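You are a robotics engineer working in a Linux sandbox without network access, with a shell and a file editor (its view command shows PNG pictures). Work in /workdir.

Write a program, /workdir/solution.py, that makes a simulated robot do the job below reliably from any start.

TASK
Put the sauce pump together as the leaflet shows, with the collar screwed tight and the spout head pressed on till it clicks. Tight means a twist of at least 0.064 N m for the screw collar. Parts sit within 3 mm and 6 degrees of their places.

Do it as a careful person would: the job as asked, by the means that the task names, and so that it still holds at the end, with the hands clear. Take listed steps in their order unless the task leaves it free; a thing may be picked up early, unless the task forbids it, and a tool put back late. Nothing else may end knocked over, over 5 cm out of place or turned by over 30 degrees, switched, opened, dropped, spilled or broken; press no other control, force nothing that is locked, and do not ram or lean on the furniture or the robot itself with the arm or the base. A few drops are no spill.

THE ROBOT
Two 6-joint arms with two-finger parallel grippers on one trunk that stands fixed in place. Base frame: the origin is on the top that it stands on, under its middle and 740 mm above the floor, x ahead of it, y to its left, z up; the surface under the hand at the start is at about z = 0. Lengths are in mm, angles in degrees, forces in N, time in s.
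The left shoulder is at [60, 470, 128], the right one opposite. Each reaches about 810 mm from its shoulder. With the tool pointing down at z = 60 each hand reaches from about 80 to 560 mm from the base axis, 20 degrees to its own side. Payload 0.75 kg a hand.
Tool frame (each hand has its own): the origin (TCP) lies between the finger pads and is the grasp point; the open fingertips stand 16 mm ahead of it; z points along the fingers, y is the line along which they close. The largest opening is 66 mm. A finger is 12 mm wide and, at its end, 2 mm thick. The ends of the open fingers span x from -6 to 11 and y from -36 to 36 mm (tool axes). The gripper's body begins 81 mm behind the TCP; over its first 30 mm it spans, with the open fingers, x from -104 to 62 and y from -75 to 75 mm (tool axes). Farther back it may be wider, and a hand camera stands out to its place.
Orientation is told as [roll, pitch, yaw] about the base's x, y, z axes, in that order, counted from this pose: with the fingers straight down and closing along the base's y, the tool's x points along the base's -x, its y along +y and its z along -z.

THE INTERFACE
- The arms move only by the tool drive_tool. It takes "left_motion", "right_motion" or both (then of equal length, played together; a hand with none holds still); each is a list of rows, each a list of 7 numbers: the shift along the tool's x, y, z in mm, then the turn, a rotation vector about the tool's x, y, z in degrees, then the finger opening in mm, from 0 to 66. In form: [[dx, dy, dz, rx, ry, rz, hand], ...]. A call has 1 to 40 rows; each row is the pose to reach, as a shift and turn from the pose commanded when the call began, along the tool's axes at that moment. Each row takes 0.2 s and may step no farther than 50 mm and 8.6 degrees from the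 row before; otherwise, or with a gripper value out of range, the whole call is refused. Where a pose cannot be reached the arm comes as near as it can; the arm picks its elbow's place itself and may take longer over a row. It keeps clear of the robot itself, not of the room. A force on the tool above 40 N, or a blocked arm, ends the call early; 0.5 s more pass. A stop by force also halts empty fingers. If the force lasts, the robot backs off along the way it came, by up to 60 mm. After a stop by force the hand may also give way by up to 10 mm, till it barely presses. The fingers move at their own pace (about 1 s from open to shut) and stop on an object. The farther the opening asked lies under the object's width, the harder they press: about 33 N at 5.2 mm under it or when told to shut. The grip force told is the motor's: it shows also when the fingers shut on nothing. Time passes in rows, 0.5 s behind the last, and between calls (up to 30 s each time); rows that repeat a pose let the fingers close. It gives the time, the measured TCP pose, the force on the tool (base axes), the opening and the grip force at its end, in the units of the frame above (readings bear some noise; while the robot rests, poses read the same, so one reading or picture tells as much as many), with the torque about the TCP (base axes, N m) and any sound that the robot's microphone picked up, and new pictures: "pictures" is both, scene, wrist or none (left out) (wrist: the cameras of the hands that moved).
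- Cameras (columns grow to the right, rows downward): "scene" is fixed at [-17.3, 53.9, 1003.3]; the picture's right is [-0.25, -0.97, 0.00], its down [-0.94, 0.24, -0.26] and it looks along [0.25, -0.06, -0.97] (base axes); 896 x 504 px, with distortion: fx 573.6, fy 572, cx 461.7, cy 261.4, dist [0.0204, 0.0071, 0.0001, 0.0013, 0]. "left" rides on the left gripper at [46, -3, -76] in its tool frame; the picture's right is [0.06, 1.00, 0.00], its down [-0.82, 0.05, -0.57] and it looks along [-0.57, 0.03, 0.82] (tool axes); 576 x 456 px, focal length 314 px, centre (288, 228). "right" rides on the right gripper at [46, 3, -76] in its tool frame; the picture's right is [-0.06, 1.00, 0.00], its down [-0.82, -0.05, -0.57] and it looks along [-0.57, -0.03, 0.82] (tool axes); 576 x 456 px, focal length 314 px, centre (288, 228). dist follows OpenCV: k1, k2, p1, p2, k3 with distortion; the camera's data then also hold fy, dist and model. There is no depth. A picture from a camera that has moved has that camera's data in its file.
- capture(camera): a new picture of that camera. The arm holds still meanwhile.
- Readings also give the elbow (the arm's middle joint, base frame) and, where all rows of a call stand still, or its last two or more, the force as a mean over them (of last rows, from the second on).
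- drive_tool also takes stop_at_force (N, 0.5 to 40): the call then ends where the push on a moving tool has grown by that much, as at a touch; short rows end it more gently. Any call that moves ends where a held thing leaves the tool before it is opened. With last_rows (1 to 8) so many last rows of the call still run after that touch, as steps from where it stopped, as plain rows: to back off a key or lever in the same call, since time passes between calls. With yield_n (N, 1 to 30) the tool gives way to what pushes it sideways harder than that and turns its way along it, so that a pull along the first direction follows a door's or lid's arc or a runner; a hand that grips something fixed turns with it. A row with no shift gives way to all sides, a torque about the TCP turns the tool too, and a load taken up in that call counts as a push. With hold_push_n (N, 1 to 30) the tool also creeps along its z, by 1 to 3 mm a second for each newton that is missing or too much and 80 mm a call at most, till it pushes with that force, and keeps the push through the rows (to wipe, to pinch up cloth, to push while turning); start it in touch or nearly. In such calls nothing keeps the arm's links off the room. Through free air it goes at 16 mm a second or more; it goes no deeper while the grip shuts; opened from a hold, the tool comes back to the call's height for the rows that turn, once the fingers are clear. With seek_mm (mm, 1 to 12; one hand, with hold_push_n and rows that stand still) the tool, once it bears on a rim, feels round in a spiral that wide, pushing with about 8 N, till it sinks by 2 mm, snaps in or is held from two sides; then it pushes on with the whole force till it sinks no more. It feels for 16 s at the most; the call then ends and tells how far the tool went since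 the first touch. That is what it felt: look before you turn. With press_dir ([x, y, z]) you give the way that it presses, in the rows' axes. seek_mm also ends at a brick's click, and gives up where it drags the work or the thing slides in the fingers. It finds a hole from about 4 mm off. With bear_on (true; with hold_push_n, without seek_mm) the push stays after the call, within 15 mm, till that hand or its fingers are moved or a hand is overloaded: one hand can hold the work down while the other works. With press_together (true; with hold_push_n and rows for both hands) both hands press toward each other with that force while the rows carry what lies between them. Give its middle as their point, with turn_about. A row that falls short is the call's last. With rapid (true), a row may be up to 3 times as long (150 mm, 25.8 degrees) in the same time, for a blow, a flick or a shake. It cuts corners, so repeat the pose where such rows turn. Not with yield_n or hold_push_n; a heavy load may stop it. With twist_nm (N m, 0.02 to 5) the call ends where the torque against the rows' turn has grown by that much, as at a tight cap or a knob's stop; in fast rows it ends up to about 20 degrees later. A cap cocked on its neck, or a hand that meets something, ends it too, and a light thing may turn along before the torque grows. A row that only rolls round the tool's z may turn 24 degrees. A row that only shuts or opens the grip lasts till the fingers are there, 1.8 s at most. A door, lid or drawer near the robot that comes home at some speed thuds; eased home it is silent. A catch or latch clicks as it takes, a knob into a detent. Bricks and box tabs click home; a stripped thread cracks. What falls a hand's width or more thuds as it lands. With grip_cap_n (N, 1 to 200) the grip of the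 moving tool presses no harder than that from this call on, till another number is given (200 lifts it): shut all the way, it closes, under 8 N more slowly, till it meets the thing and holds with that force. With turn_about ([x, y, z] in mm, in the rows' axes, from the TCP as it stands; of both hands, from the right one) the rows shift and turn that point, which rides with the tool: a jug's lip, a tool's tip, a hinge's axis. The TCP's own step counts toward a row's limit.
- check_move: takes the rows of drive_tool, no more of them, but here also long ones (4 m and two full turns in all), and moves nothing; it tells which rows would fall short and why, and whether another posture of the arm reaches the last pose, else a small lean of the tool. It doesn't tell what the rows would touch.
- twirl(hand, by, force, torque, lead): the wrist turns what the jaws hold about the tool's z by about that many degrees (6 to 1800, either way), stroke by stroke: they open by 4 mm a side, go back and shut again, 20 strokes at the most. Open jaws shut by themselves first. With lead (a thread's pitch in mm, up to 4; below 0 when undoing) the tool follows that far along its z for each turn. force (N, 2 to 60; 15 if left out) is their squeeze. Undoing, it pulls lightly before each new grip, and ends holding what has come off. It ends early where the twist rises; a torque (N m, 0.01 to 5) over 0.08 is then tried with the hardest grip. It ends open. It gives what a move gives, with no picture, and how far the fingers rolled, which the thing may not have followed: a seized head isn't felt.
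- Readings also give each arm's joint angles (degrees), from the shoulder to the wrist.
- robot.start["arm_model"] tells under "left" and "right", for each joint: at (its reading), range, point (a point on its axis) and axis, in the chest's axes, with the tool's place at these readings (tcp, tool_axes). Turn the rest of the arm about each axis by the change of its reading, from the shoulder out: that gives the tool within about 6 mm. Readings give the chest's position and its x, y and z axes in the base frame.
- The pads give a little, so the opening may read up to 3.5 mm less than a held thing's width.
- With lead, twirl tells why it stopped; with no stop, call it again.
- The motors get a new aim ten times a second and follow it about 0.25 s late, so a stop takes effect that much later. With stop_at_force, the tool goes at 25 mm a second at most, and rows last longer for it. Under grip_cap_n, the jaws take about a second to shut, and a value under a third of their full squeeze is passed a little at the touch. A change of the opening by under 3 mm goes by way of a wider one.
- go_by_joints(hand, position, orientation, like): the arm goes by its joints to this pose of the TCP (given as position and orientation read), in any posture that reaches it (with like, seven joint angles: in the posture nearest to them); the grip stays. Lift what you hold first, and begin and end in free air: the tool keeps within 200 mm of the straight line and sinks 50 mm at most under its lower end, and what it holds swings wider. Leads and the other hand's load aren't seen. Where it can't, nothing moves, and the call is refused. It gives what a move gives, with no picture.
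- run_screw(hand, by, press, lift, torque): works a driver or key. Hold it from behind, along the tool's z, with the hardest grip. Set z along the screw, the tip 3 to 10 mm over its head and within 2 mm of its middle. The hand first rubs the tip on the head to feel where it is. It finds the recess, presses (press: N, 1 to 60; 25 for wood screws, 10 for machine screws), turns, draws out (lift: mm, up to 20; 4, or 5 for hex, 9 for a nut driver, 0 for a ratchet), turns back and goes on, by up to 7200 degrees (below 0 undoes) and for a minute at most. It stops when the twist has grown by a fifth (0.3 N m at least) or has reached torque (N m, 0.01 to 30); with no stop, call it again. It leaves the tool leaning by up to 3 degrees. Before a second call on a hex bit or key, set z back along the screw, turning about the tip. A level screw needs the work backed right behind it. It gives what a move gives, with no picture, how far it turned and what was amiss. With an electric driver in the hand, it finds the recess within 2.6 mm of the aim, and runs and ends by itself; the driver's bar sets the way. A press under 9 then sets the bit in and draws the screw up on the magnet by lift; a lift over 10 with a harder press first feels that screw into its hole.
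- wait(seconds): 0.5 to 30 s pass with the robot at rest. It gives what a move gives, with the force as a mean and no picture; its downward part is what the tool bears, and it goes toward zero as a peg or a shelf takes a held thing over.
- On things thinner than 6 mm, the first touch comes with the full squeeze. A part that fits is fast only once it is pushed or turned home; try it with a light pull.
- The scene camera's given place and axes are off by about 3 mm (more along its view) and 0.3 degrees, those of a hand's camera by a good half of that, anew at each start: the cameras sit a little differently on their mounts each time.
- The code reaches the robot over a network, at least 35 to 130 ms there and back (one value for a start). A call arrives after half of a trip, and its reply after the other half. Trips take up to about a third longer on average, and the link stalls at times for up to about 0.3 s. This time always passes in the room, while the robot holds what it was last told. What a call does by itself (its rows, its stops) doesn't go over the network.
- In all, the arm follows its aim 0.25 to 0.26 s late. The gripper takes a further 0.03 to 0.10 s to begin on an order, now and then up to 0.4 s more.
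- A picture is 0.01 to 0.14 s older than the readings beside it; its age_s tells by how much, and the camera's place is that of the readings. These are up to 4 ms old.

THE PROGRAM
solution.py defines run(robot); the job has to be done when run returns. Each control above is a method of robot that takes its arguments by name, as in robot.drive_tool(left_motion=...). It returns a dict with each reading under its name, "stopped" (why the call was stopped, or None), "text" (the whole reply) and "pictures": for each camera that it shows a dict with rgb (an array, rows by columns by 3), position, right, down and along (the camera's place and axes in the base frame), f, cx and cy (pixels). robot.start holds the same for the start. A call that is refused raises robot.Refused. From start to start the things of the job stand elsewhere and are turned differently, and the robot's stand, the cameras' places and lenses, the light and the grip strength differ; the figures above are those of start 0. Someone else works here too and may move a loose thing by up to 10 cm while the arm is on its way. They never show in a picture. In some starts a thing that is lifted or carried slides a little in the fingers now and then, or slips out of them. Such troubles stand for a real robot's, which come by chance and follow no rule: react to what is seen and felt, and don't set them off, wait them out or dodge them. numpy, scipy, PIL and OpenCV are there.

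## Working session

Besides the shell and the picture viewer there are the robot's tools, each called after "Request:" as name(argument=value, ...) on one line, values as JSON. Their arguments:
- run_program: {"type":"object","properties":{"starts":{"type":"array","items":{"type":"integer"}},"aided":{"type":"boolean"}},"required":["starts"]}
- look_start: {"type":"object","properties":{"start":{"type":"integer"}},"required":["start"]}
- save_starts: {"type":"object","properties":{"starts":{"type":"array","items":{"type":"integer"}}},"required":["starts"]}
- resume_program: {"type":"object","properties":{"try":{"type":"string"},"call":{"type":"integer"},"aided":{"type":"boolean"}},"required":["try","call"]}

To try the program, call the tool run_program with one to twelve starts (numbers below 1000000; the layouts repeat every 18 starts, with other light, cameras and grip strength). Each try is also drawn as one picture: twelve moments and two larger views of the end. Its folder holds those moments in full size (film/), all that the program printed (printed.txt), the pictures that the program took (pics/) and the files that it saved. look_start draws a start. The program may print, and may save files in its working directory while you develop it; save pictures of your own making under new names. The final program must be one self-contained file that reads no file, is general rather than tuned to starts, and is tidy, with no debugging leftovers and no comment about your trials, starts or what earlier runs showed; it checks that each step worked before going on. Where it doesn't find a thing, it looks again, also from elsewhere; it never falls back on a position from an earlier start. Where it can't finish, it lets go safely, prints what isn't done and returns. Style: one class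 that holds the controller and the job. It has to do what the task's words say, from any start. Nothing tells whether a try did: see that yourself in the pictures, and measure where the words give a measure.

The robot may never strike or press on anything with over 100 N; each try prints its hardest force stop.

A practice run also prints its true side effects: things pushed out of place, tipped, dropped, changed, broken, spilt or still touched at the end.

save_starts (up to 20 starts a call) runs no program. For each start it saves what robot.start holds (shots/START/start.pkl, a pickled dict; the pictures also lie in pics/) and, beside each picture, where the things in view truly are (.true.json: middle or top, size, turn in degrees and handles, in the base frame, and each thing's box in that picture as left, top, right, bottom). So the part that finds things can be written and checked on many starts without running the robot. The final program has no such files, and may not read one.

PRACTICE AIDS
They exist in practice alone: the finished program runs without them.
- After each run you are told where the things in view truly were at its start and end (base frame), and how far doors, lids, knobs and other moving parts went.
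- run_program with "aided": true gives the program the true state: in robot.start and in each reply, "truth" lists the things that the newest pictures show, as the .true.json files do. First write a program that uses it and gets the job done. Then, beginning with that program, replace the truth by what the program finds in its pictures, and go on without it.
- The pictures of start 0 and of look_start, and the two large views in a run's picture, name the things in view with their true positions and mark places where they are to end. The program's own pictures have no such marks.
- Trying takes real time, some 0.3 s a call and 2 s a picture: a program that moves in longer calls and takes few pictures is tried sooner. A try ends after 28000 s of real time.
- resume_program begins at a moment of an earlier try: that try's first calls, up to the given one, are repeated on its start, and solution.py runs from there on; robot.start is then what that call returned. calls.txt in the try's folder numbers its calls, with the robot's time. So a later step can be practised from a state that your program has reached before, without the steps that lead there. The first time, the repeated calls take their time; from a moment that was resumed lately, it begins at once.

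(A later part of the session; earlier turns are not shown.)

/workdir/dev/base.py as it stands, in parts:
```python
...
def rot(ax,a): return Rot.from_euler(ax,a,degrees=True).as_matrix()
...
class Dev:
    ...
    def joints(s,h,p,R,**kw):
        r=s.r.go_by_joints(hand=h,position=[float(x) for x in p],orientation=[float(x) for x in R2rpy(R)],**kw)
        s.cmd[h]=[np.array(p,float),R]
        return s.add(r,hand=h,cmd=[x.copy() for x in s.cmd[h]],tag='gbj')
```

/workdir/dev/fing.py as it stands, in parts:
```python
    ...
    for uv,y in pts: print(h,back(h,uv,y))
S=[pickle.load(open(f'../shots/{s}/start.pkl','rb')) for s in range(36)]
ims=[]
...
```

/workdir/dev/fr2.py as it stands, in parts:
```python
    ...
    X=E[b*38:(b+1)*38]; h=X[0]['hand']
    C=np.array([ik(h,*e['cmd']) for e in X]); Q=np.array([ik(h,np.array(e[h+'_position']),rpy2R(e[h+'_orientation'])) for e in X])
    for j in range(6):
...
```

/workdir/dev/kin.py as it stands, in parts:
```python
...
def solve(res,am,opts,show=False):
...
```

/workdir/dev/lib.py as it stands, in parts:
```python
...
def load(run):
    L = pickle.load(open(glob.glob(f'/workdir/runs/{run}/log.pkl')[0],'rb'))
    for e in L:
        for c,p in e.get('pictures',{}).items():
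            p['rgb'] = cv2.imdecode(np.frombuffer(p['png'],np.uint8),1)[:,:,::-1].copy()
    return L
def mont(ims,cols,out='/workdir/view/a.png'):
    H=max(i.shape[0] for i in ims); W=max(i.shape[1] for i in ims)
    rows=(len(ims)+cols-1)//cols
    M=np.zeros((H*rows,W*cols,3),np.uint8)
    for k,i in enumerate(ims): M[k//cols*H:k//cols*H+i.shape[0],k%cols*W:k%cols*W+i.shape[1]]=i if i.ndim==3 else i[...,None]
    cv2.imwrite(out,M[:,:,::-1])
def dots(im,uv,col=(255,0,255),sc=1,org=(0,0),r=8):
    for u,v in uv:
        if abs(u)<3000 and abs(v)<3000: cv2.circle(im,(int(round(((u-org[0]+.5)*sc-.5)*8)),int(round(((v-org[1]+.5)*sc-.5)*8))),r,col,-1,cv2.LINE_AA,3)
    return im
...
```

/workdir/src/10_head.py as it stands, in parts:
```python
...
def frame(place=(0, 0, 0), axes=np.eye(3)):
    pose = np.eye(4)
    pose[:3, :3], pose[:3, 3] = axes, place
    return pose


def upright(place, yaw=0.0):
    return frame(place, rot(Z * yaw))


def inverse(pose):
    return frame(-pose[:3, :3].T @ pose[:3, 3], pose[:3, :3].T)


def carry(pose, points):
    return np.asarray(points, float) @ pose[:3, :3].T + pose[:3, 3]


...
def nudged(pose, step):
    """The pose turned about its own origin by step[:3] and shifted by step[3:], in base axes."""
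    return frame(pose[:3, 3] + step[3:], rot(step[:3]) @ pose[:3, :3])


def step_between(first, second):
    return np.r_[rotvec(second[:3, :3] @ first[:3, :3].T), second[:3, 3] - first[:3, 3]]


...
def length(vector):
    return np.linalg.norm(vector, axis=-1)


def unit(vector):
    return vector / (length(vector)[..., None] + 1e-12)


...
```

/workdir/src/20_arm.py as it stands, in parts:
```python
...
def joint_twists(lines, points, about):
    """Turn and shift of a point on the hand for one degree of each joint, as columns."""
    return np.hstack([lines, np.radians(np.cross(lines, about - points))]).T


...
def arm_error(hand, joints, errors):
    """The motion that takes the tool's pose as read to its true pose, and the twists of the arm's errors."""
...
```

View /workdir/view/a.png

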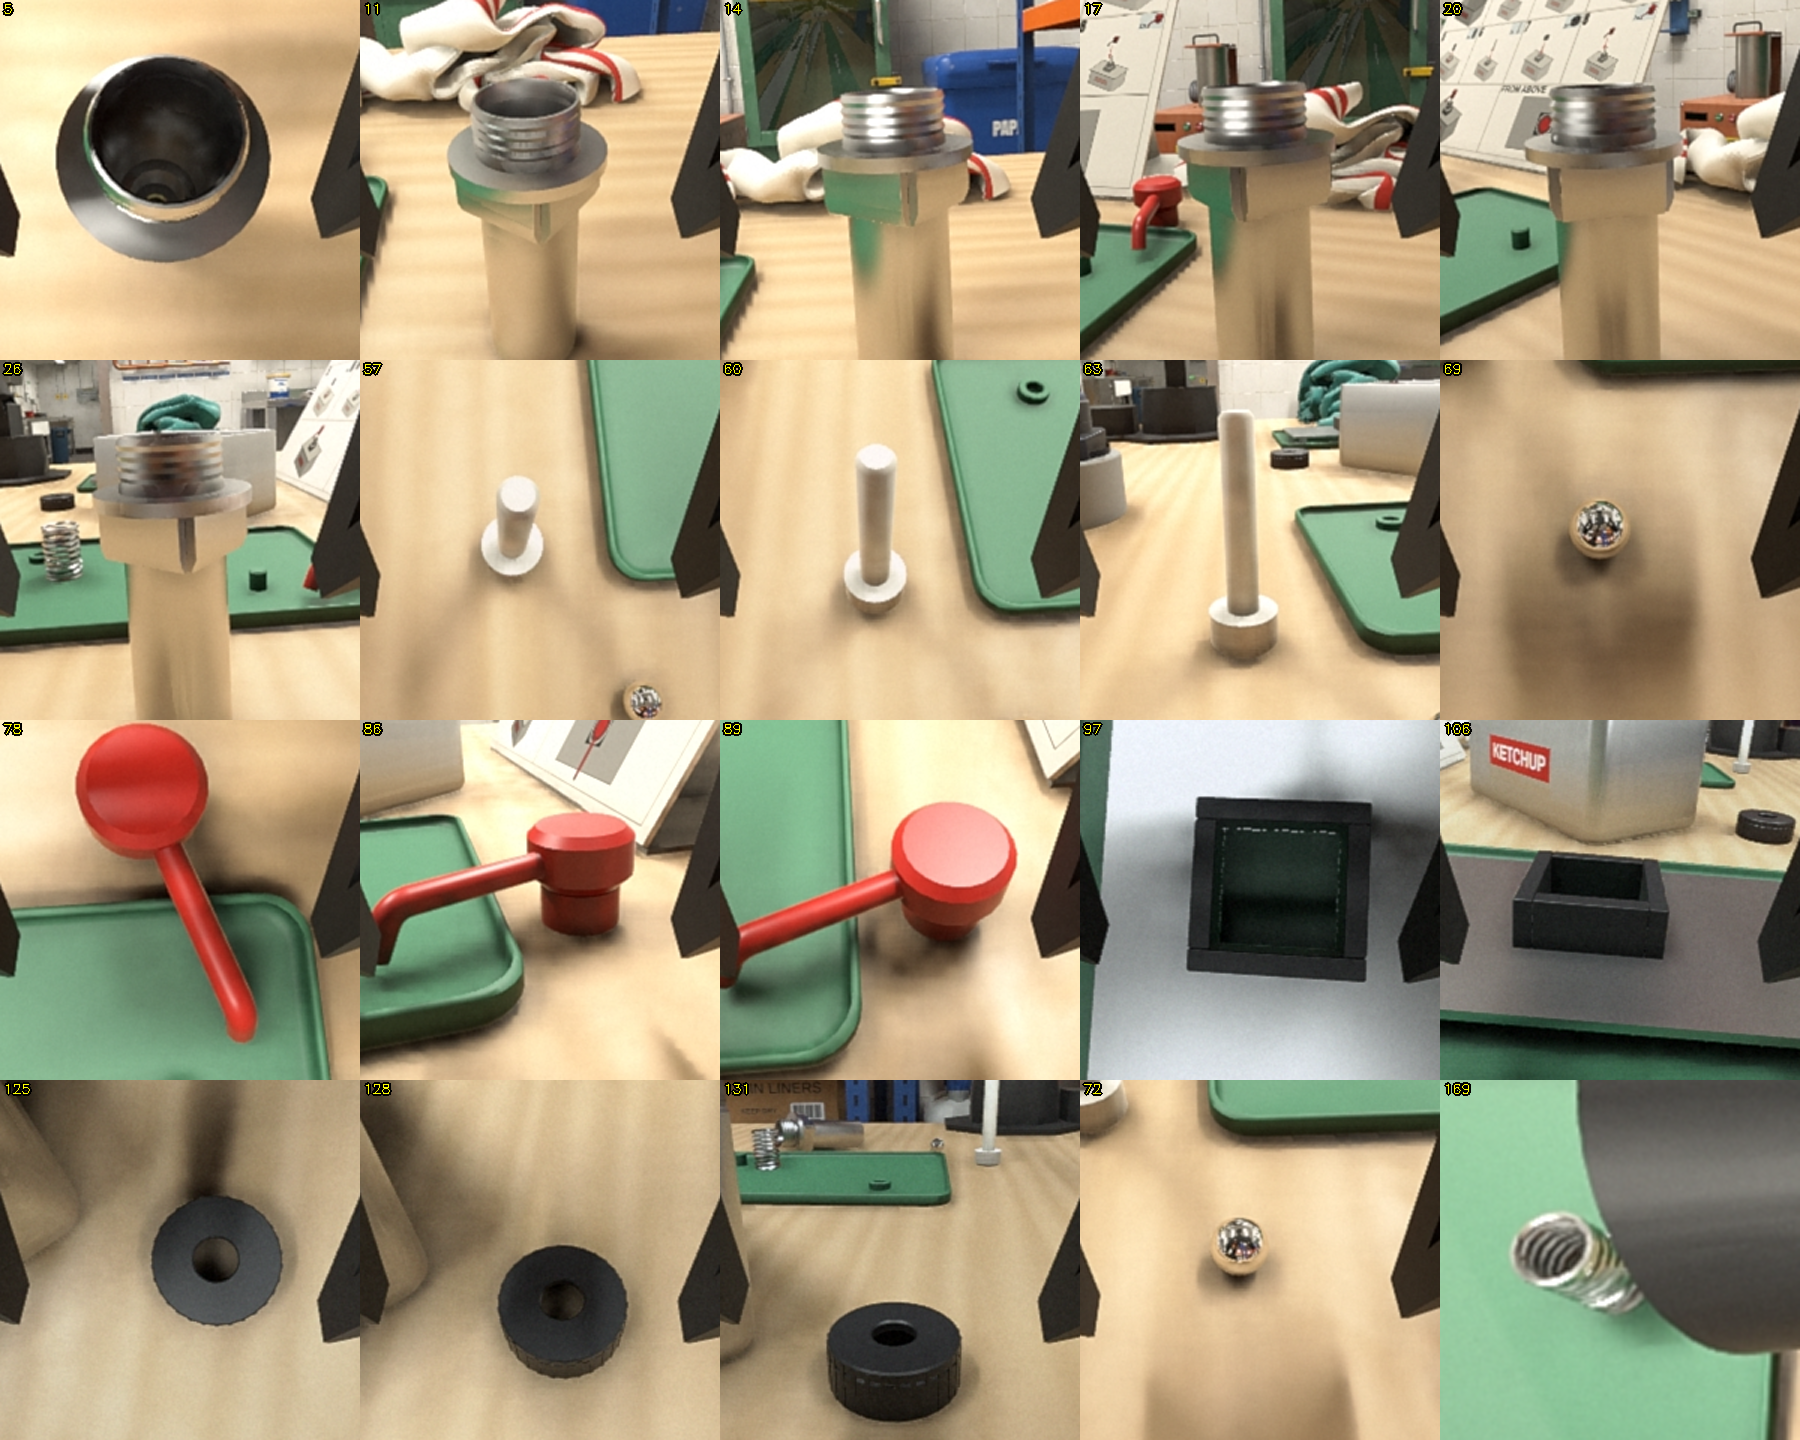

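```bash
cd /workdir; cat > src/30_shapes.py <<'E'
# ---------------------------------------------------------------- shapes
# An edge is a row of ten numbers: a point, the edge's direction, the change of colour that is expected
# from its left to its right (zero for any change) and its weight.  Outlines run counter-clockwise.

ANY, FROM_BRIGHT = np.zeros(3), np.full(3, -0.58)
FROM_DARK, FROM_GREEN, FROM_RED = -FROM_BRIGHT, np.array([1.4, -1.4, 0]), np.array([-.7, 1.1, .3])


def edges(points, directions, tone=ANY, weight=1.0):
    rows = np.empty((len(points), 10))
    rows[:, :3], rows[:, 3:6], rows[:, 6:9], rows[:, 9] = points, directions, tone, weight
    return rows


def line(start, end, tone=ANY, weight=1.0, step=2.5):
    span = np.subtract(end, start)
    count = max(2, round(length(span) / step))
    return edges(start + np.outer(np.arange(count) + .5, span / count), unit(span), tone, weight)


def ring(radius, z, tone=ANY, weight=1.0):
    angles = np.linspace(0, 2 * np.pi, int(14 + 1.8 * radius), endpoint=False)
    outward = np.c_[np.cos(angles), np.sin(angles), 0 * angles]
    return edges(radius * outward + z * Z, np.cross(Z, outward), tone, weight)


def oblong(long, wide, z, corner=0.0, tone=ANY, weight=1.0, step=2.5):
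    """The straight stretches of a level rectangle whose corners are rounded or cut."""
    sides = []
    for turn, (out, along) in zip((0, 90, 180, 270), ((long, wide), (wide, long)) * 2):
        ends = np.array([[out / 2, corner - along / 2, z], [out / 2, along / 2 - corner, z]]) @ rot(Z * turn).T
        sides.append(line(*ends, tone, weight, step))
    return np.vstack(sides)


def posts(side, low, high, tone=ANY, weight=1.0):
    return np.vstack([line([x, y, low], [x, y, high], tone, weight)
                      for x in (-side / 2, side / 2) for y in (-side / 2, side / 2)])


def rod(radius, start, end, tone=ANY, weight=1.0):
    """A solid cylinder; a number for an end is a height on the z axis."""
    start, end = (Z * end if np.isscalar(end) else np.array(end, float) for end in (start, end))
    return Record(radius=radius, start=start, span=length(end - start), axis=unit(end - start), tone=tone,
                  weight=weight)


def block(long, wide, low, high):
    return np.array([[-long / 2, -wide / 2, low], [long / 2, wide / 2, high]])


def shape(*lines, rods=(), blocks=(), ball=0.0):
    return Record(edges=np.vstack([np.empty((0, 10)), *lines]), rods=rods, blocks=blocks, ball=ball)


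def outline(form, eye):
    """The edges of a shape together with the limbs of its round parts, as seen from eye."""
    rows = [form.edges]
    for part in form.rods:
        toward = eye - part.start
        toward = toward - part.axis * (toward @ part.axis)
        if part.weight and length(toward) > 1.3 * part.radius:
            cosine, toward = part.radius / length(toward), unit(toward)
            for side in (1, -1):
                out = toward * cosine + side * np.cross(part.axis, toward) * np.sqrt(1 - cosine ** 2)
                ends = part.start + part.radius * out + np.outer([.5, part.span - .5], part.axis)
                rows.append(line(*ends[::side], part.tone, part.weight))
    if form.ball:
        toward = eye - form.ball * Z
        sine = form.ball / length(toward)
        first = unit(np.cross(toward, [.1, .2, 1.0]))
        axes = np.array([first, np.cross(unit(toward), first), unit(toward)])
        limb = ring(form.ball * np.sqrt(1 - sine ** 2), form.ball * sine)
        rows.append(edges(limb[:, :3] @ axes + form.ball * Z, limb[:, 3:6] @ axes))
    return np.vstack(rows)


def hidden(form, points, eye, slack=0.25):
    """Which of the points the shape's solid parts hide from eye."""
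    ray, result = eye - points + 1e-9, np.zeros(len(points), bool)
    for low, high in form.blocks:
        first, second = (low + slack - points) / ray, (high - slack - points) / ray
        result |= np.minimum(first, second).max(1).clip(0) < np.maximum(first, second).min(1).clip(None, 1)
    for part in form.rods:
        height, climb = (points - part.start) @ part.axis, ray @ part.axis + 1e-9
        first, second = (slack - height) / climb, (part.span - slack - height) / climb
        enter, leave = np.minimum(first, second).clip(0), np.maximum(first, second).clip(None, 1)
        aside, drift = points - part.start - np.outer(height, part.axis), ray - np.outer(climb, part.axis)
        nearest = np.clip(-(aside * drift).sum(1) / ((drift * drift).sum(1) + 1e-9), enter, leave)
        result |= (enter < leave) & (length(aside + drift * nearest[:, None]) < part.radius - slack)
    return result


E
cat > dev/shapes.py <<'E'
DIMS=dict(
 jar=dict(a=190,b=110,h=85,t=1.5),
 lid=dict(a=196,b=116,p0=10,p1=13,o=50,i=38,h=29),
 tray=dict(a=170,b=260,h=10),
 barrel=dict(r=15,s=34,s0=68,f0=82,f1=85.5,rf=24,rn=16.5,ri=14.5,h=102),
 ball=dict(r=8),
 spring=dict(r=12.3,h=36,ri=10),
 plunger=dict(rp=12.5,hp=12,r=6,h=86,rt=5,c=1.5),
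 collar=dict(r=21,h=17,ri=7.5),
 head=dict(r=17,rt=14.5,h=33,c=30.5,d0=17,rh=13,rs=4.3,s0=24,s1=24,sx=60,tx=67,tz=10),
)
def mk(n,**kw):
    d=Record(**{**DIMS[n],**kw})
    if n=='jar': return shape(oblong(d.a,d.b,d.h,14,FROM_BRIGHT,step=5),oblong(d.a-2*d.t,d.b-2*d.t,d.h,14-d.t,FROM_DARK,step=5),blocks=[block(186,106,0,83)])
    if n=='lid': return shape(oblong(d.a,d.b,d.p1,2,step=6),oblong(d.a,d.b,d.p0,2,step=6,weight=.3),oblong(d.o,d.o,d.h,1),oblong(d.i,d.i,d.h,1,weight=.5),oblong(d.o,d.o,d.p1,1,FROM_DARK),posts(d.o,d.p1,d.h),blocks=[block(d.a,d.b,d.p0,d.p1),block(d.o,d.o,d.p1,d.h)])
    if n=='tray': return shape(oblong(d.a,d.b,d.h,15,FROM_GREEN,step=6),oblong(d.a,d.b,0,15,FROM_GREEN,step=6,weight=.3),blocks=[block(d.a,d.b,0,4)])
    if n=='barrel': return shape(ring(d.ri,d.h,FROM_DARK),ring(d.rn,d.h,weight=.4),ring(d.rf,d.f1),ring(d.rf,d.f0,weight=.5),ring(d.r,0,weight=.5),oblong(d.s,d.s,d.s0,2,weight=.3),rods=[rod(d.r,0,d.s0),rod(d.rf,d.f0,d.f1),rod(d.rn,d.f1,d.h)],blocks=[block(d.s,d.s,d.s0,d.f0)])
    if n=='ball': return shape(ball=d.r)
    if n=='spring': return shape(ring(d.r,d.h),ring(d.ri,d.h),rods=[rod(d.r,0,d.h)])
    if n=='plunger': return shape(ring(d.rp,d.hp),ring(d.rp,0,weight=.5),ring(d.rt,d.h),rods=[rod(d.rp,0,d.hp),rod(d.r,d.hp,d.h-d.c)])
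    if n=='collar': return shape(ring(d.r,d.h,FROM_DARK),ring(d.r,0,FROM_DARK),ring(d.ri,d.h),rods=[rod(d.r,0,d.h,FROM_DARK)])
    if n=='head': return shape(ring(d.rt,d.h),ring(d.r,d.c,FROM_RED),ring(d.r,d.d0,FROM_RED),ring(d.rh,0,FROM_RED),rods=[rod(d.r,d.d0,d.c,FROM_RED),rod(d.rh,0,d.d0,FROM_RED),rod(d.rs,[17,0,d.s0],[d.sx,0,d.s1],FROM_RED),rod(d.rs,[d.sx+2,0,d.s1-2],[d.tx,0,d.tz],FROM_RED)])
E
cat > src/40_vision.py <<'E'
# ---------------------------------------------------------------- pictures

# One finger at no opening, in tool axes: tip, tip, root, carriage, carriage, back.
FINGER = np.array([[6.2, 0, 18.5], [-3.5, 0, 17.5], [-31, 8, -50], [-2, 70, -70], [21, 48, -38], [21, 24, -37],
                   [2.5, 31, -10]])


def finger_corners(gap, side):
    return (FINGER + Y * gap / 2) * [1, side, 1]


def project(view, points):
    """Columns and rows of points in a view, and their depths."""
    local = (points - view.camera[:3, 3]) @ view.camera[:3, :3]
    return local[..., :2] / np.maximum(local[..., 2:], 1.0) * view.focal + view.centre, local[..., 2]


def sample(image, places, method=cv2.INTER_LINEAR):
    """The image's values at a two-dimensional array of places."""
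    return cv2.remap(image, places.astype(np.float32), None, method)


def make_view(name, picture, read, joints, gap):
    """A picture without distortion, with the part of it that the fingers leave free."""
    rgb, centre = np.asarray(picture["rgb"], np.uint8), np.array([picture["cx"], picture["cy"]]) - .5
    view = Record(name=name, focal=picture["f"], centre=centre, read=read, joints=joints, gap=gap, maps=None,
                  jitter=np.zeros(6))
    free = np.full(rgb.shape[:2], 255, np.uint8)
    if name == "scene":
        lens = [np.array([[view.focal, 0, centre[0]], [0, fy, centre[1]], [0, 0, 1]])
                for fy in (picture.get("fy", view.focal), view.focal)]
        rgb, free = (cv2.undistort(image, lens[0], np.asarray(picture.get("dist", np.zeros(5)), float), None, lens[1])
                     for image in (rgb, free))
        axes = Rotation.from_matrix(np.array([picture[key] for key in ("right", "down", "along")]).T).as_matrix()
        view.given = frame(picture["position"], axes)
    else:
        view.camera = MOUNT[name]
        for side in (1, -1):
            cv2.fillPoly(free, [project(view, finger_corners(gap, side))[0].round().astype(np.int32)], 0)
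    view.rgb = rgb
    view.free = cv2.erode(free, np.ones((5, 5) if name == "scene" else (15, 15), np.uint8), borderValue=255) > 250
    view.free[:2] = view.free[-2:] = view.free[:, :2] = view.free[:, -2:] = False
    return view


def in_sight(view, places):
    columns, rows = (np.clip(places[..., k] + .5, 0, view.free.shape[1 - k] - 1).astype(int) for k in (0, 1))
    return view.free[rows, columns]


def set_camera(view, errors):
    """Works out where the tools and the camera truly were when the picture was taken."""
    view.tools, view.twists = {}, {}
    for hand in SIDE:
        motion, view.twists[hand] = arm_error(hand, view.joints[hand], errors[hand])
        view.tools[hand] = motion @ view.read[hand]
    if view.name == "scene":
        view.camera = nudged(view.given, errors["scene"])
    else:
        view.camera = view.tools[view.name] @ nudged(MOUNT[view.name], errors[view.name][MOUNT_ERRORS])
    view.camera = nudged(view.camera, view.jitter)


def place_in(view, body):
    """A body's pose in the base frame; that of a held body is kept in its hand's frame."""
    return view.tools[body.hand] @ body.pose if body.hand else body.pose


def seen_edges(view, body, others=(), pose=None):
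    """A body's edges in the base frame that nothing known hides, with their places and normals in the picture."""
    pose, eye = place_in(view, body) if pose is None else pose, view.camera[:3, 3]
    near_eye = carry(inverse(pose), eye)
    rows = outline(body.shape, near_eye)
    rows = rows[~hidden(body.shape, rows[:, :3], near_eye)]
    rows[:, :3], rows[:, 3:6] = carry(pose, rows[:, :3]), rows[:, 3:6] @ pose[:3, :3].T
    for other in others:
        if other is not body and len(rows):
            back = inverse(place_in(view, other))
            rows = rows[~hidden(other.shape, carry(back, rows[:, :3]), carry(back, eye))]
    places, depths = project(view, rows[:, :3])
    along = project(view, rows[:, :3] + rows[:, 3:6])[0] - places
    rows[:, 9] *= np.minimum(1.0, length(along) * 1.2) * (depths > 20)
    return rows, places, unit(along)[:, ::-1] * [-1, 1]


def edge_profiles(view, body, others, reach):
    """The edges in the picture across each of a body's own, and how these move with a twist of the body."""
    rows, places, normals = seen_edges(view, body, others)
    if body.shape is not view.fingers:
        keep = in_sight(view, places) & (rows[:, 9] > 0)
        rows, places, normals = rows[keep], places[keep], normals[keep]
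    if len(rows) < 4:
        return None
    offsets = np.arange(-reach - 2, reach + 3)
    across = places[:, None] + normals[:, None] * offsets[:, None]
    aside = normals[:, None, ::-1] * [1, -1]
    left, middle, right = (sample(view.rgb, across + aside * step, cv2.INTER_CUBIC).astype(np.float32)
                           for step in (-1.2, 0, 1.2))
    colours = (left + middle + right) / 3
    change, crossing = colours[:, 2:] - colours[:, :-2], length(right - left)[:, 1:-1]
    tones = rows[:, None, 6:9]
    contrast = np.where(tones.any(2), (change * tones).sum(2), length(change))
    before, peak, after = contrast[:, :-2], contrast[:, 1:-1], contrast[:, 2:]
    found = offsets[2:-2] + ((after - before) / (2 * np.maximum(2 * peak - before - after, 1e-3))).clip(-.5, .5)
    clear = (peak - .5 * crossing[:, 1:-1]).clip(0) / (colours[:, 2:-2].mean(2) + 60)
    strength = clear ** 2 / (clear ** 2 + .12 ** 2) * (peak > before) * (peak >= after)
    if body.shape is not view.fingers:
        strength *= in_sight(view, across[:, 2:-2])
    depth = (rows[:, :3] - view.camera[:3, 3]) @ view.camera[:3, 2]
    slope = np.c_[normals * view.focal, -((places - view.centre) * normals).sum(1)] / depth[:, None]
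    slope = slope @ view.camera[:3, :3].T
    return Record(found=found, strength=strength, weight=rows[:, 9], places=places, normals=normals,
                  slopes=np.c_[np.radians(np.cross(rows[:, :3], slope)), slope])


def pull(profile, moved, width):
    """How far each edge is drawn by the picture's edges within about width pixels, and how surely."""
    gaps = profile.found - moved[:, None]
    shares = profile.strength / (1 + (gaps / width) ** 2) ** 2
    total = shares.sum(1)
    return (shares * gaps).sum(1) / (total + 1e-9), profile.weight * total / (total + .3)


def twists_about(origin, axes):
    """Twists about the base's origin for turns about these axes through origin and shifts along them."""
    return np.hstack([joint_twists(axes.T, origin, np.zeros(3)), np.vstack([np.zeros((3, 3)), axes])])


def adjust(views, bodies, others, errors, widths, calibrate=False):
    """Moves the bodies, and if asked the errors of arms and cameras, till the outlines lie on the pictures' edges.

    Each body is held to its guess by its spread.  Each picture's camera may be a little off by itself.
    """
    spreads = [body.spread for body in bodies] + [JITTER] * len(views)
    names = list(errors) if calibrate else []
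    spreads += [SCENE_SPREAD if name == "scene" else ERROR_SPREAD for name in names]
    ends = np.cumsum([0] + [len(spread) for spread in spreads])
    slots = [slice(*ends[k:k + 2]) for k in range(len(spreads))]
    view_slots, error_slots = slots[len(bodies):], dict(zip(names, slots[len(bodies) + len(views):]))
    prior = np.concatenate(spreads) ** -2.0
    for width in widths:
        terms = []
        for view, view_slot in zip(views, view_slots):
            eye = view.camera[:3, 3]
            fingers = [Record(shape=view.fingers, hand=view.name, pose=np.eye(4))] * (calibrate and bool(view.fingers))
            for body, slot in zip(bodies + fingers, slots[:len(bodies)] + [None]):
                profile = edge_profiles(view, body, others if slot else (), int(2.5 * width + 2))
                if profile is None:
                    continue
                links = np.zeros((6, ends[-1]))
                links[:, view_slot] = -twists_about(eye, np.eye(3)) * (body.hand != view.name)
                if slot:
                    axes = view.tools[body.hand][:3, :3] if body.hand else np.eye(3)
                    links[:, slot] = twists_about(place_in(view, body)[:3, 3], axes)
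                if calibrate and view.name == "scene":
                    links[:, error_slots["scene"]] = -twists_about(eye, np.eye(3))
                elif calibrate:
                    mount = twists_about(eye, view.tools[view.name][:3, :3])
                    links[:, error_slots[view.name]] = -np.c_[view.twists[view.name] * (not body.hand), mount]
                used = links.any(0).nonzero()[0]
                terms.append((profile, used, profile.slopes @ links[:, used], body))
        strayed = np.concatenate([step_between(body.guess, body.pose) for body in bodies]
                                 + [view.jitter for view in views] + [errors[name] for name in names])
        step = np.zeros(ends[-1])
        for _ in range(4):
            stiffness, force = np.diag(prior), -prior * (strayed + step)
            for profile, used, slopes, _body in terms:
                gaps, sureness = pull(profile, slopes @ step[used], width)
                weights = sureness * min(1.0, 60 / profile.weight.sum()) / max(width, 1.0) ** 2 * 2
                stiffness[np.ix_(used, used)] += slopes.T @ (slopes * weights[:, None])
                force[used] += slopes.T @ (weights * gaps)
            step += 1.4 * np.linalg.solve(stiffness, force)
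        for body, slot in zip(bodies, slots):
            body.pose = nudged(body.pose, step[slot])
        for name in names:
            errors[name] = errors[name] + step[error_slots[name]]
        for view, slot in zip(views, view_slots):
            view.jitter = view.jitter + step[slot]
            set_camera(view, errors)
    doubt = np.sqrt(np.diag(np.linalg.inv(stiffness)))
    for body, slot in zip(bodies, slots):
        mine = [(pull(profile, slopes @ step[used], 1.0)[1].sum(), profile.weight.sum())
                for profile, used, slopes, owner in terms if owner is body]
        matched, body.seen = np.sum(mine, 0) if mine else (0.0, 0.0)
        body.match, body.doubt = matched / (body.seen + 3), doubt[slot]


JITTER = np.array([.08, .08, .08, .4, .4, .4])
SCENE_SPREAD = np.array([.3, .3, .3, 3, 3, 4])


E
python - <<'E'
import re
s=open('/workdir/src/40_vision.py').read()
s=s.replace("jitter=np.zeros(6))","jitter=np.zeros(6), fingers=None)")
s=s.replace("""        for side in (1, -1):
            cv2.fillPoly(free, [project(view, finger_corners(gap, side))[0].round().astype(np.int32)], 0)
""","""        fingers = [(FINGER + Y * gap / 2) * [1, side, 1] for side in (1, -1)]
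        for corners in fingers:
            cv2.fillPoly(free, [project(view, corners)[0].round().astype(np.int32)], 0)
        view.fingers = shape(*(line(*np.array(ends)[::side], FROM_DARK, step=1.5)
                               for side, (tip, heel, root, *_, back) in zip((1, -1), fingers)
                               for ends in ((tip, heel), (heel, .6 * heel + .4 * root), (.4 * tip + .6 * back, tip))))
""")
s=s.replace('''def finger_corners(gap, side):
    return (FINGER + Y * gap / 2) * [1, side, 1]


''','')
open('/workdir/src/40_vision.py','w').write(s)
E
cat >> dev/lib.py <<'E'
exec(open('/workdir/dev/shapes.py').read())
def read_of(e,h): return frame(e[h+'_position'],Rotation.from_euler('xyz',e[h+'_orientation'],degrees=True).as_matrix()@DOWN)
def view_of(e,c,errors=None):
    rd={h:read_of(e,h) for h in SIDE}; q={h:np.array(e[h+'_joint angles'])[[0,1,3,4,5,6]] for h in SIDE}
    v=make_view(c,e['pictures'][c],rd,q,e[c+'_finger_gap'] if c!='scene' else 0)
    set_camera(v,errors or noerr()); return v
def noerr(): return dict(left=np.zeros(20),right=np.zeros(20),scene=np.zeros(6))
def show(v,bodies,others=(),sc=1,crop=None,gamma=1,flip=False,found=False):
    im=v.rgb if gamma==1 else (255*(v.rgb/255.)**gamma).astype(np.uint8)
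    org=(0,0)
    if crop is not None:
        c,w=crop; c=project(v,np.array(c,float))[0] if len(c)==3 else c
        org=(int(c[0]-w/2),int(c[1]-w/2)); im=cv2.warpAffine(im,np.array([[1.,0,-org[0]],[0,1,-org[1]]]),(w,w))
    im=cv2.resize(im,None,fx=sc,fy=sc,interpolation=cv2.INTER_CUBIC if sc>1 else cv2.INTER_AREA)
    for b in bodies:
        rows,pl,n=seen_edges(v,b,others); k=(in_sight(v,pl)|(b.shape is v.fingers))&(rows[:,9]>0)
        dots(im,pl[k],(255,0,255),sc,org,7)
    return np.ascontiguousarray(im[::-1,::-1]) if flip else im
E
cat > dev/t1.py <<'E'
exec(open('/workdir/dev/lib.py').read())
L=load('008_start0'); ims=[]
for i in (154,157,160,163,166,168):
    e=L[i]; v=view_of(e,e['hand']); f=Record(shape=v.fingers,hand=v.name,pose=np.eye(4))
    im=show(v,[f],gamma=.6); im[~v.free]=im[~v.free]//2+[0,40,0]
    rows,pl,n=seen_edges(v,f); dots(im,pl+n*5,(0,255,255))
    ims.append(im)
mont(ims,3)
E
python dev/t1.py
```

```text
(no output)
```

View /workdir/view/a.png

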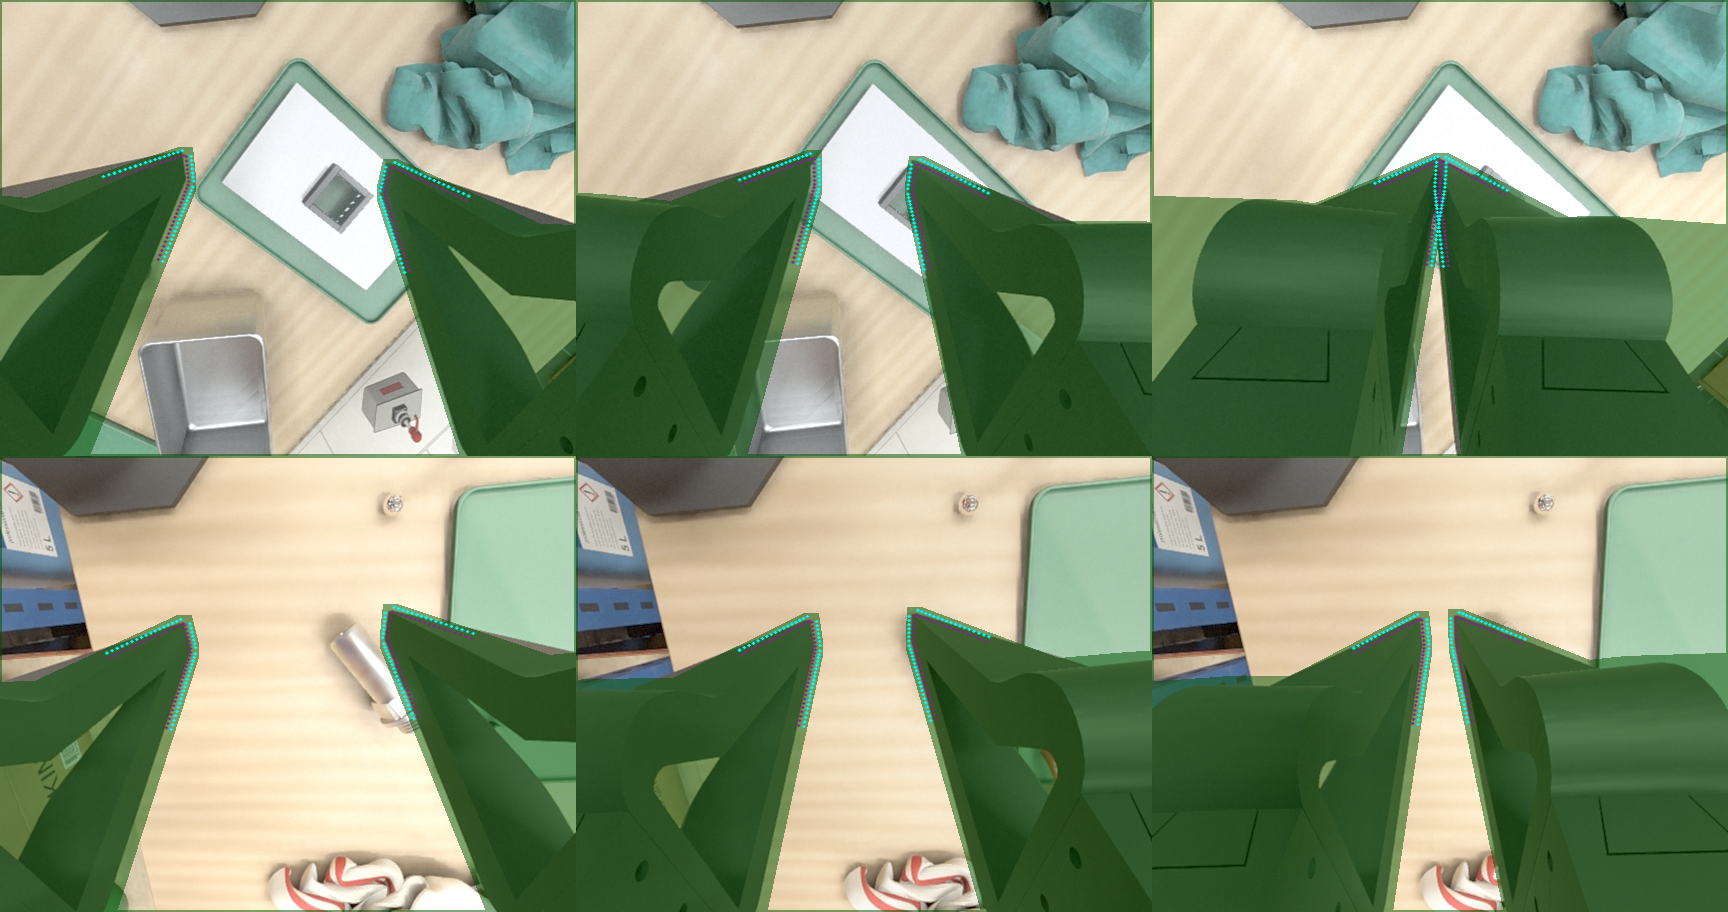

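```bash
cd /workdir; cat > dev/t2.py <<'E'
exec(open('/workdir/dev/lib.py').read())
from scipy.optimize import least_squares
from scipy.sparse import lil_matrix
items=[]
for s in range(36):
    e=pickle.load(open(f'shots/{s}/start.pkl','rb'))
    for h in SIDE: items.append(((s,h),view_of(e,h)))
L=load('008_start0')
for e in L:
    if e.get('tag')=='gap' and e[e['hand']+'_finger_gap']>15: items.append(((0,e['hand']),view_of(e,e['hand'])))
keys=sorted({k for k,_ in items})
def ends(F,gap):
    out=[]
    for side in (1,-1):
        tip,heel,root,back=(F+Y*gap/2)*[1,side,1]
        out+=[np.array(x)[::side] for x in ((.85*tip+.15*heel,.15*tip+.85*heel),(heel,.5*heel+.5*root),(.4*tip+.6*back,tip))]
    return np.array(out)
def Fof(x): return np.array([[x[0],0,x[1]],[x[2],0,x[3]],[x[4],x[5],-50],[x[6],x[7],-10]])
x=np.r_[6.2,18.5,-3.5,17.5,-31,8,0,31,np.zeros(6*len(keys))]
def cam(x,k): i=8+6*keys.index(k); return nudged(MOUNT[k[1]],x[i:i+6])
for reach in (12,6,3):
    obs=[]
    for k,v in items:
        v.camera=cam(x,k); E=ends(Fof(x),v.gap); o=[]
        for a,b in E:
            pa,pb=project(v,np.array([a,b]))[0]; n=unit(pb-pa)[::-1]*[-1,1]; t=np.linspace(.1,.9,14); P=pa+np.outer(t,pb-pa)
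            s=np.arange(-reach,reach+.1,.25); c=sample(v.rgb.astype(np.float32),P[:,None]+n*s[:,None],cv2.INTER_CUBIC).mean(2)
            g=c[:,6:]-c[:,:-6]; j=g.argmax(1); d=s[3:-3][j]; good=g.max(1)>25
            if good.sum()<8: o.append(np.full((2,2),np.nan)); continue
            w=good*1.
            for _ in range(6): co=np.polyfit(t,d,1,w=w); r=d-np.polyval(co,t); w=good/np.sqrt(1+(r/.3)**2)
            o.append(np.array([pa+(pb-pa)*tt+n*np.polyval(co,tt) for tt in (.15,.85)]) if np.median(abs(r))<.4 else np.full((2,2),np.nan))
        obs.append(np.array(o))
    def res(x):
        r=[]
        for (k,v),o in zip(items,obs):
            v.camera=cam(x,k); P=project(v,ends(Fof(x),v.gap))[0]; n=unit(P[:,1]-P[:,0])[:,::-1]*[-1,1]
            r.append(np.nan_to_num(((o-P[:,:1])*n[:,None]).sum(2)).ravel()/.4)
        return np.r_[np.concatenate(r),(x[8:].reshape(-1,6)/[.2,.2,.2,1.5,1.5,1.5]).ravel()]
    S=lil_matrix((len(res(x)),len(x)))
    for j,(k,v) in enumerate(items): i=8+6*keys.index(k); S[12*j:12*j+12,:8]=1; S[12*j:12*j+12,i:i+6]=1
    for i in range(6*len(keys)): S[12*len(items)+i,8+i]=1
    R=least_squares(res,x,jac_sparsity=S,loss='soft_l1',max_nfev=25); x=R.x
    print(x[:8],np.median(abs(R.fun[:12*len(items)]))*.4,np.isnan(obs).mean())
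M=x[8:].reshape(-1,6)
for h in SIDE: m=M[[k[1]==h for k in keys]]; print(h,m.mean(0),m.std(0))
r=R.fun[:12*len(items)].reshape(-1,12)*.4
print(r[0:72:2].mean(0),r[1:72:2].mean(0),r.std(0),sep='\n'); print(r[72:])
E
python dev/t2.py
```

```text
[  8.58  16.17  -1.69  16.23 -25.27   6.39  12.65  15.21] 0.058533904639594715 0.2621951219512195
[  8.82  16.04  -1.54  16.12 -24.69   6.19  13.42  13.7 ] 0.08744918641910282 0.056910569105691054
[  8.84  16.03  -1.51  16.13 -24.65   6.17  13.28  14.25] 0.09824993350390043 0.034552845528455285
left [-0.03  0.   -0.14 -0.06  0.04  0.31] [0.08 0.04 0.33 1.58 1.01 2.04]
right [ 0.03 -0.    0.08  0.16  0.01 -0.43] [0.08 0.04 0.1  1.36 0.89 1.9 ]
[ 0.09 -0.03 -0.   -0.12 -0.05 -0.16  0.05 -0.02  0.12 -0.05  0.13  0.05]
[-0.06  0.04 -0.05  0.08  0.03  0.14  0.02  0.05 -0.06 -0.01 -0.17 -0.01]
[0.23 0.14 0.27 0.31 0.14 0.24 0.27 0.32 0.21 0.21 0.2  0.14]
[[-0.05 -0.08 -0.15  0.13  0.18 -0.14  0.03 -0.2   0.22  0.18  0.03 -0.1 ]
 [-0.17 -0.    0.1  -0.31  0.01 -0.26  0.15 -0.23  0.    0.12  0.12 -0.06]
 [-0.28  0.12 -0.12 -0.46 -0.32 -0.12  0.12 -0.18 -0.2  -0.08  0.24  0.06]
 [ 0.83  0.18  0.28 -0.35 -0.33 -0.2  -0.06  0.78 -0.18  0.19  0.53  0.08]
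 [ 0.04  0.21  0.14 -0.66 -0.52 -0.22  0.02 -0.15 -0.19  0.25  0.56  0.21]
 [-0.11  0.07  0.29  0.08 -0.08  0.03  0.    0.11 -0.2  -0.08 -0.06 -0.18]
 [-0.15  0.06  0.17 -0.01 -0.02  0.22 -0.03  0.12 -0.27 -0.01 -0.08 -0.2 ]
 [-0.23  0.03  0.13 -0.23  0.04  0.36  0.08 -0.13 -0.48 -0.21  0.01 -0.24]
 [-0.07  0.54  0.11 -0.25  0.06  0.44  0.11  0.06 -0.4   0.08  0.01 -0.3 ]
 [-0.02 -0.01  0.3  -0.11  0.18  0.67  0.24  0.34 -0.2   0.23 -0.01 -0.36]]
```

```bash
cd /workdir; python - <<'E'
s=open('/workdir/src/40_vision.py').read()
s=s.replace("""FINGER = np.array([[6.2, 0, 18.5], [-3.5, 0, 17.5], [-31, 8, -50], [-2, 70, -70], [21, 48, -38], [21, 24, -37],
                   [2.5, 31, -10]])""","""FINGER = np.array([[8.83, 0, 16.05], [-1.5, 0, 16.1], [-28.15, 7.1, -60], [-2, 70, -70], [21, 48, -38], [21, 24, -37],
                   [15.85, 22.45, -25]])""")
s=s.replace("((tip, heel), (heel, .6 * heel + .4 * root), (.4 * tip + .6 * back, tip))","((tip, heel), (heel, .6 * heel + .4 * root), (.6 * tip + .4 * back, tip))")
s=s.replace('''JITTER = np.array([.08, .08, .08, .4, .4, .4])
SCENE_SPREAD = np.array([.3, .3, .3, 3, 3, 4])

''','''def edge_maps(view):
    """For eight directions, how clear an edge of that direction lies near each pixel."""
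    if view.maps is None:
        image = cv2.GaussianBlur(view.rgb.astype(np.float32), (0, 0), .7)
        right, down = (cv2.Sobel(image, cv2.CV_32F, *order, scale=.25) for order in ((1, 0), (0, 1)))
        xx, xy, yy = ((first * second).sum(2) for first, second in ((right, right), (right, down), (down, down)))
        power = (xx + yy) / (cv2.blur(image.mean(2), (5, 5)) + 60) ** 2
        clear, double = power / (power + .15 ** 2) * view.free, np.arctan2(2 * xy, xx - yy)
        maps = [clear * np.cos(double - k * np.pi / 4).clip(0) for k in range(8)]
        view.maps = np.array([255 * cv2.GaussianBlur(cv2.dilate(one.astype(np.float32), np.ones((2, 2))), (0, 0), .8)
                              for one in maps]).astype(np.uint8)
    return view.maps


def sweep(view, rows, normals, origin, steps):
    """For each small step of these edges about origin, the weight that finds an edge and the weight in sight."""
    if not len(rows):
        return np.zeros((2, len(steps)))
    local, arm = carry(inverse(view.camera), rows[:, :3]), rows[:, :3] - origin
    moves = np.concatenate([np.radians(np.cross(np.eye(3)[:, None], arm)), np.eye(3)[:, None] + 0 * arm])
    moves = np.moveaxis(moves @ view.camera[:3, :3], 2, 0).astype(np.float32)
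    x, y, z = steps.astype(np.float32) @ moves + local.T[:, None].astype(np.float32)
    scale, (height, width) = view.focal / np.maximum(z, 1), view.free.shape
    pixels = ((y * scale + view.centre[1] + .5).clip(0, height - 1).astype(np.int32) * width
              + (x * scale + view.centre[0] + .5).clip(0, width - 1).astype(np.int32))
    bins = np.round(np.arctan2(normals[:, 1], normals[:, 0]) / np.pi * 8).astype(np.int32) % 8
    weight = rows[:, 9].astype(np.float32)
    return np.array([edge_maps(view).take(pixels + bins * height * width) @ weight / 255,
                     view.free.take(pixels) @ weight])


def grid(*ranges):
    """All steps within the six half ranges, each given with its spacing as a pair, or as 0."""
    axes = [np.arange(-(one[0] // one[1]), one[0] // one[1] + 1) * one[1] if one else [0.0] for one in ranges]
    return np.stack(np.meshgrid(*axes, indexing="ij"), -1).reshape(-1, 6)


JITTER = np.array([.08, .08, .08, .4, .4, .4])
SCENE_SPREAD = np.array([.3, .3, .3, 3, 3, 4])

''')
s=s.replace('''        matched, body.seen''','''        matched, body.seen''')
open('/workdir/src/40_vision.py','w').write(s)
E
cat >> dev/lib.py <<'E'
TN={'sauce jar':'jar','pump lid':'lid','pump barrel':'barrel','valve ball':'ball','pump spring':'spring','plunger':'plunger','screw collar':'collar','spout head':'head','green parts tray':'parts tray','green lid tray':'lid tray'}
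def true_pose(t):
    n=TN[t['name']]; p=np.array([*t['centre'][:2],t['foot_top_z'][0]]); yaw=t['yaw']
    if n=='head': yaw-=90; p[:2]-=27.5*np.array([np.cos(np.radians(yaw)),np.sin(np.radians(yaw))])
    return upright(p,yaw)
def true_bodies(L,spread=(.1,.1,.4,.5,.5,.2)):
    B={}
    for e in L:
        for t in e.get('truth',[]):
            n=TN.get(t['name'])
            if n and n not in B: B[n]=Record(name=n,shape=mk(n.split()[-1]),pose=true_pose(t),guess=true_pose(t),spread=np.array(spread),hand=None)
    return B
E
cat > dev/t3.py <<'E'
exec(open('/workdir/dev/lib.py').read())
def rough(view,bodies,others):
    """camera turn that best lays the bodies on the picture"""
    parts=[seen_edges(view,b,others) for b in bodies]
    rows,pl,nor=(np.concatenate(x) for x in zip(*parts)); k=(rows[:,9]>.4)&(abs(pl-view.centre)<view.centre+40).all(1)
    rows,nor=rows[k],nor[k]
    if len(rows)<30: return None
    st=grid((7,.5),(7,.5),(6,1.5),0,0,0); st[:,:3]=st[:,:3]@view.camera[:3,:3].T
    hit,seen=sweep(view,rows,nor,view.camera[:3,3],st); sc=hit-.15*seen; j=sc.argmax()
    return -st[j],hit[j],seen[j]
def calib(L,idx,B,names):
    err=noerr(); V=[view_of(L[i],L[i]['hand']) for i in idx]; bs=[B[n] for n in names]; oth=[B['jar'],B['lid']]
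    for h in SIDE:
        A=[];b=[]
        for v in V:
            if v.name!=h: continue
            r=rough(v,bs,oth); v.maps=None
            if r is None or r[1]<40: continue
            T=v.twists[h]; eye=v.camera[:3,3]; ax=v.camera[:3,2]; P=eye+ax*220
            # motion of the camera: roll about its axis and shift of a point ahead of it
            def obs(tw): return np.r_[[ax@tw[:3]*3], v.camera[:3,:2].T@(np.radians(np.cross(tw[:3].T,P)).T+tw[3:])]
            A.append(obs(T)); b.append(obs(twists_about(eye,np.eye(3))@r[0]))
        A=np.array(A);b=np.array(b); w=np.ones(len(A))
        for it in range(10):
            x=np.linalg.solve(np.einsum('n,nij,nik->jk',w,A,A)/9+np.diag(ERROR_SPREAD[:14]**-2.),np.einsum('n,nij,ni->j',w,A,b)/9); r=length(A@x-b); w=1/(1+(r/5)**2)
        err[h][:14]=x; print(h,np.round(r,1))
    for v in V: set_camera(v,err)
    t=time.time(); adjust(V,bs,oth,err,(6,5,4,3,2,1.5,1,1),True); print('t',time.time()-t)
    print(err, np.array([v.jitter for v in V]).std(0))
    for b in bs: print(b.name,step_between(b.guess,b.pose),'%.2f'%b.match)
    return err,V
if __name__=='__main__':
    L=load('005_start0'); B=true_bodies(L)
    idx=[i for i,e in enumerate(L) if e.get('hand') and e['pictures']]
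    err,V=calib(L,idx,B,['jar','lid','parts tray','lid tray','collar'])
    mont([show(v,B.values(),[B['jar'],B['lid']],flip=True) for v in V[2:5]+V[30:33]],3)
E
python dev/t3.py
```

```text
left [1.2 2.7 1.8 1.4 2.2 1.4 2.2 5.9 2.1 2.7 1.7 3.7 0.6 2.2 1.2 1.1 5.5 3.6 0.6 1.6 4.8 1.3 3.8 1.1]
right [2.  4.2 1.5 0.7 1.2 1.4 2.1 3.  1.2 0.8 5.6 0.9 3.7 0.4 0.4 1.9 3.8 3.3 2.3 2.8 1.3]
t 4.426410436630249
{'left': array([ 0.55,  0.91, -0.6 , -1.87,  1.78,  0.8 , -0.06,  0.17,  0.07, -0.44, -0.48,  4.7 , -1.  ,  1.25, -0.06, -0.01, -0.02,  1.91,  1.4 , -3.94]), 'right': array([ 0.25,  0.39, -0.27, -0.89, -0.47,  1.37, -0.01,  0.04, -0.01, -0.01, -0.35, -2.65, -0.32, -0.01,  0.01,  0.02,  0.13,  2.39,  0.75, -2.94]), 'scene': array([0., 0., 0., 0., 0., 0.])} [0.05 0.04 0.09 0.27 0.26 0.34]
jar [-0.16  0.12  0.43  0.63  0.09 -0.06] 0.59
lid [-0.02  0.01  0.03 -0.09 -0.37  0.01] 0.64
parts tray [-0.2  -0.11 -0.06 -0.16 -0.39 -0.39] 0.61
lid tray [ 0.08 -0.14 -0.4  -0.34  0.41  0.03] 0.61
collar [-0.19 -0.03  0.   -0.06  0.29  0.41] 0.57
```

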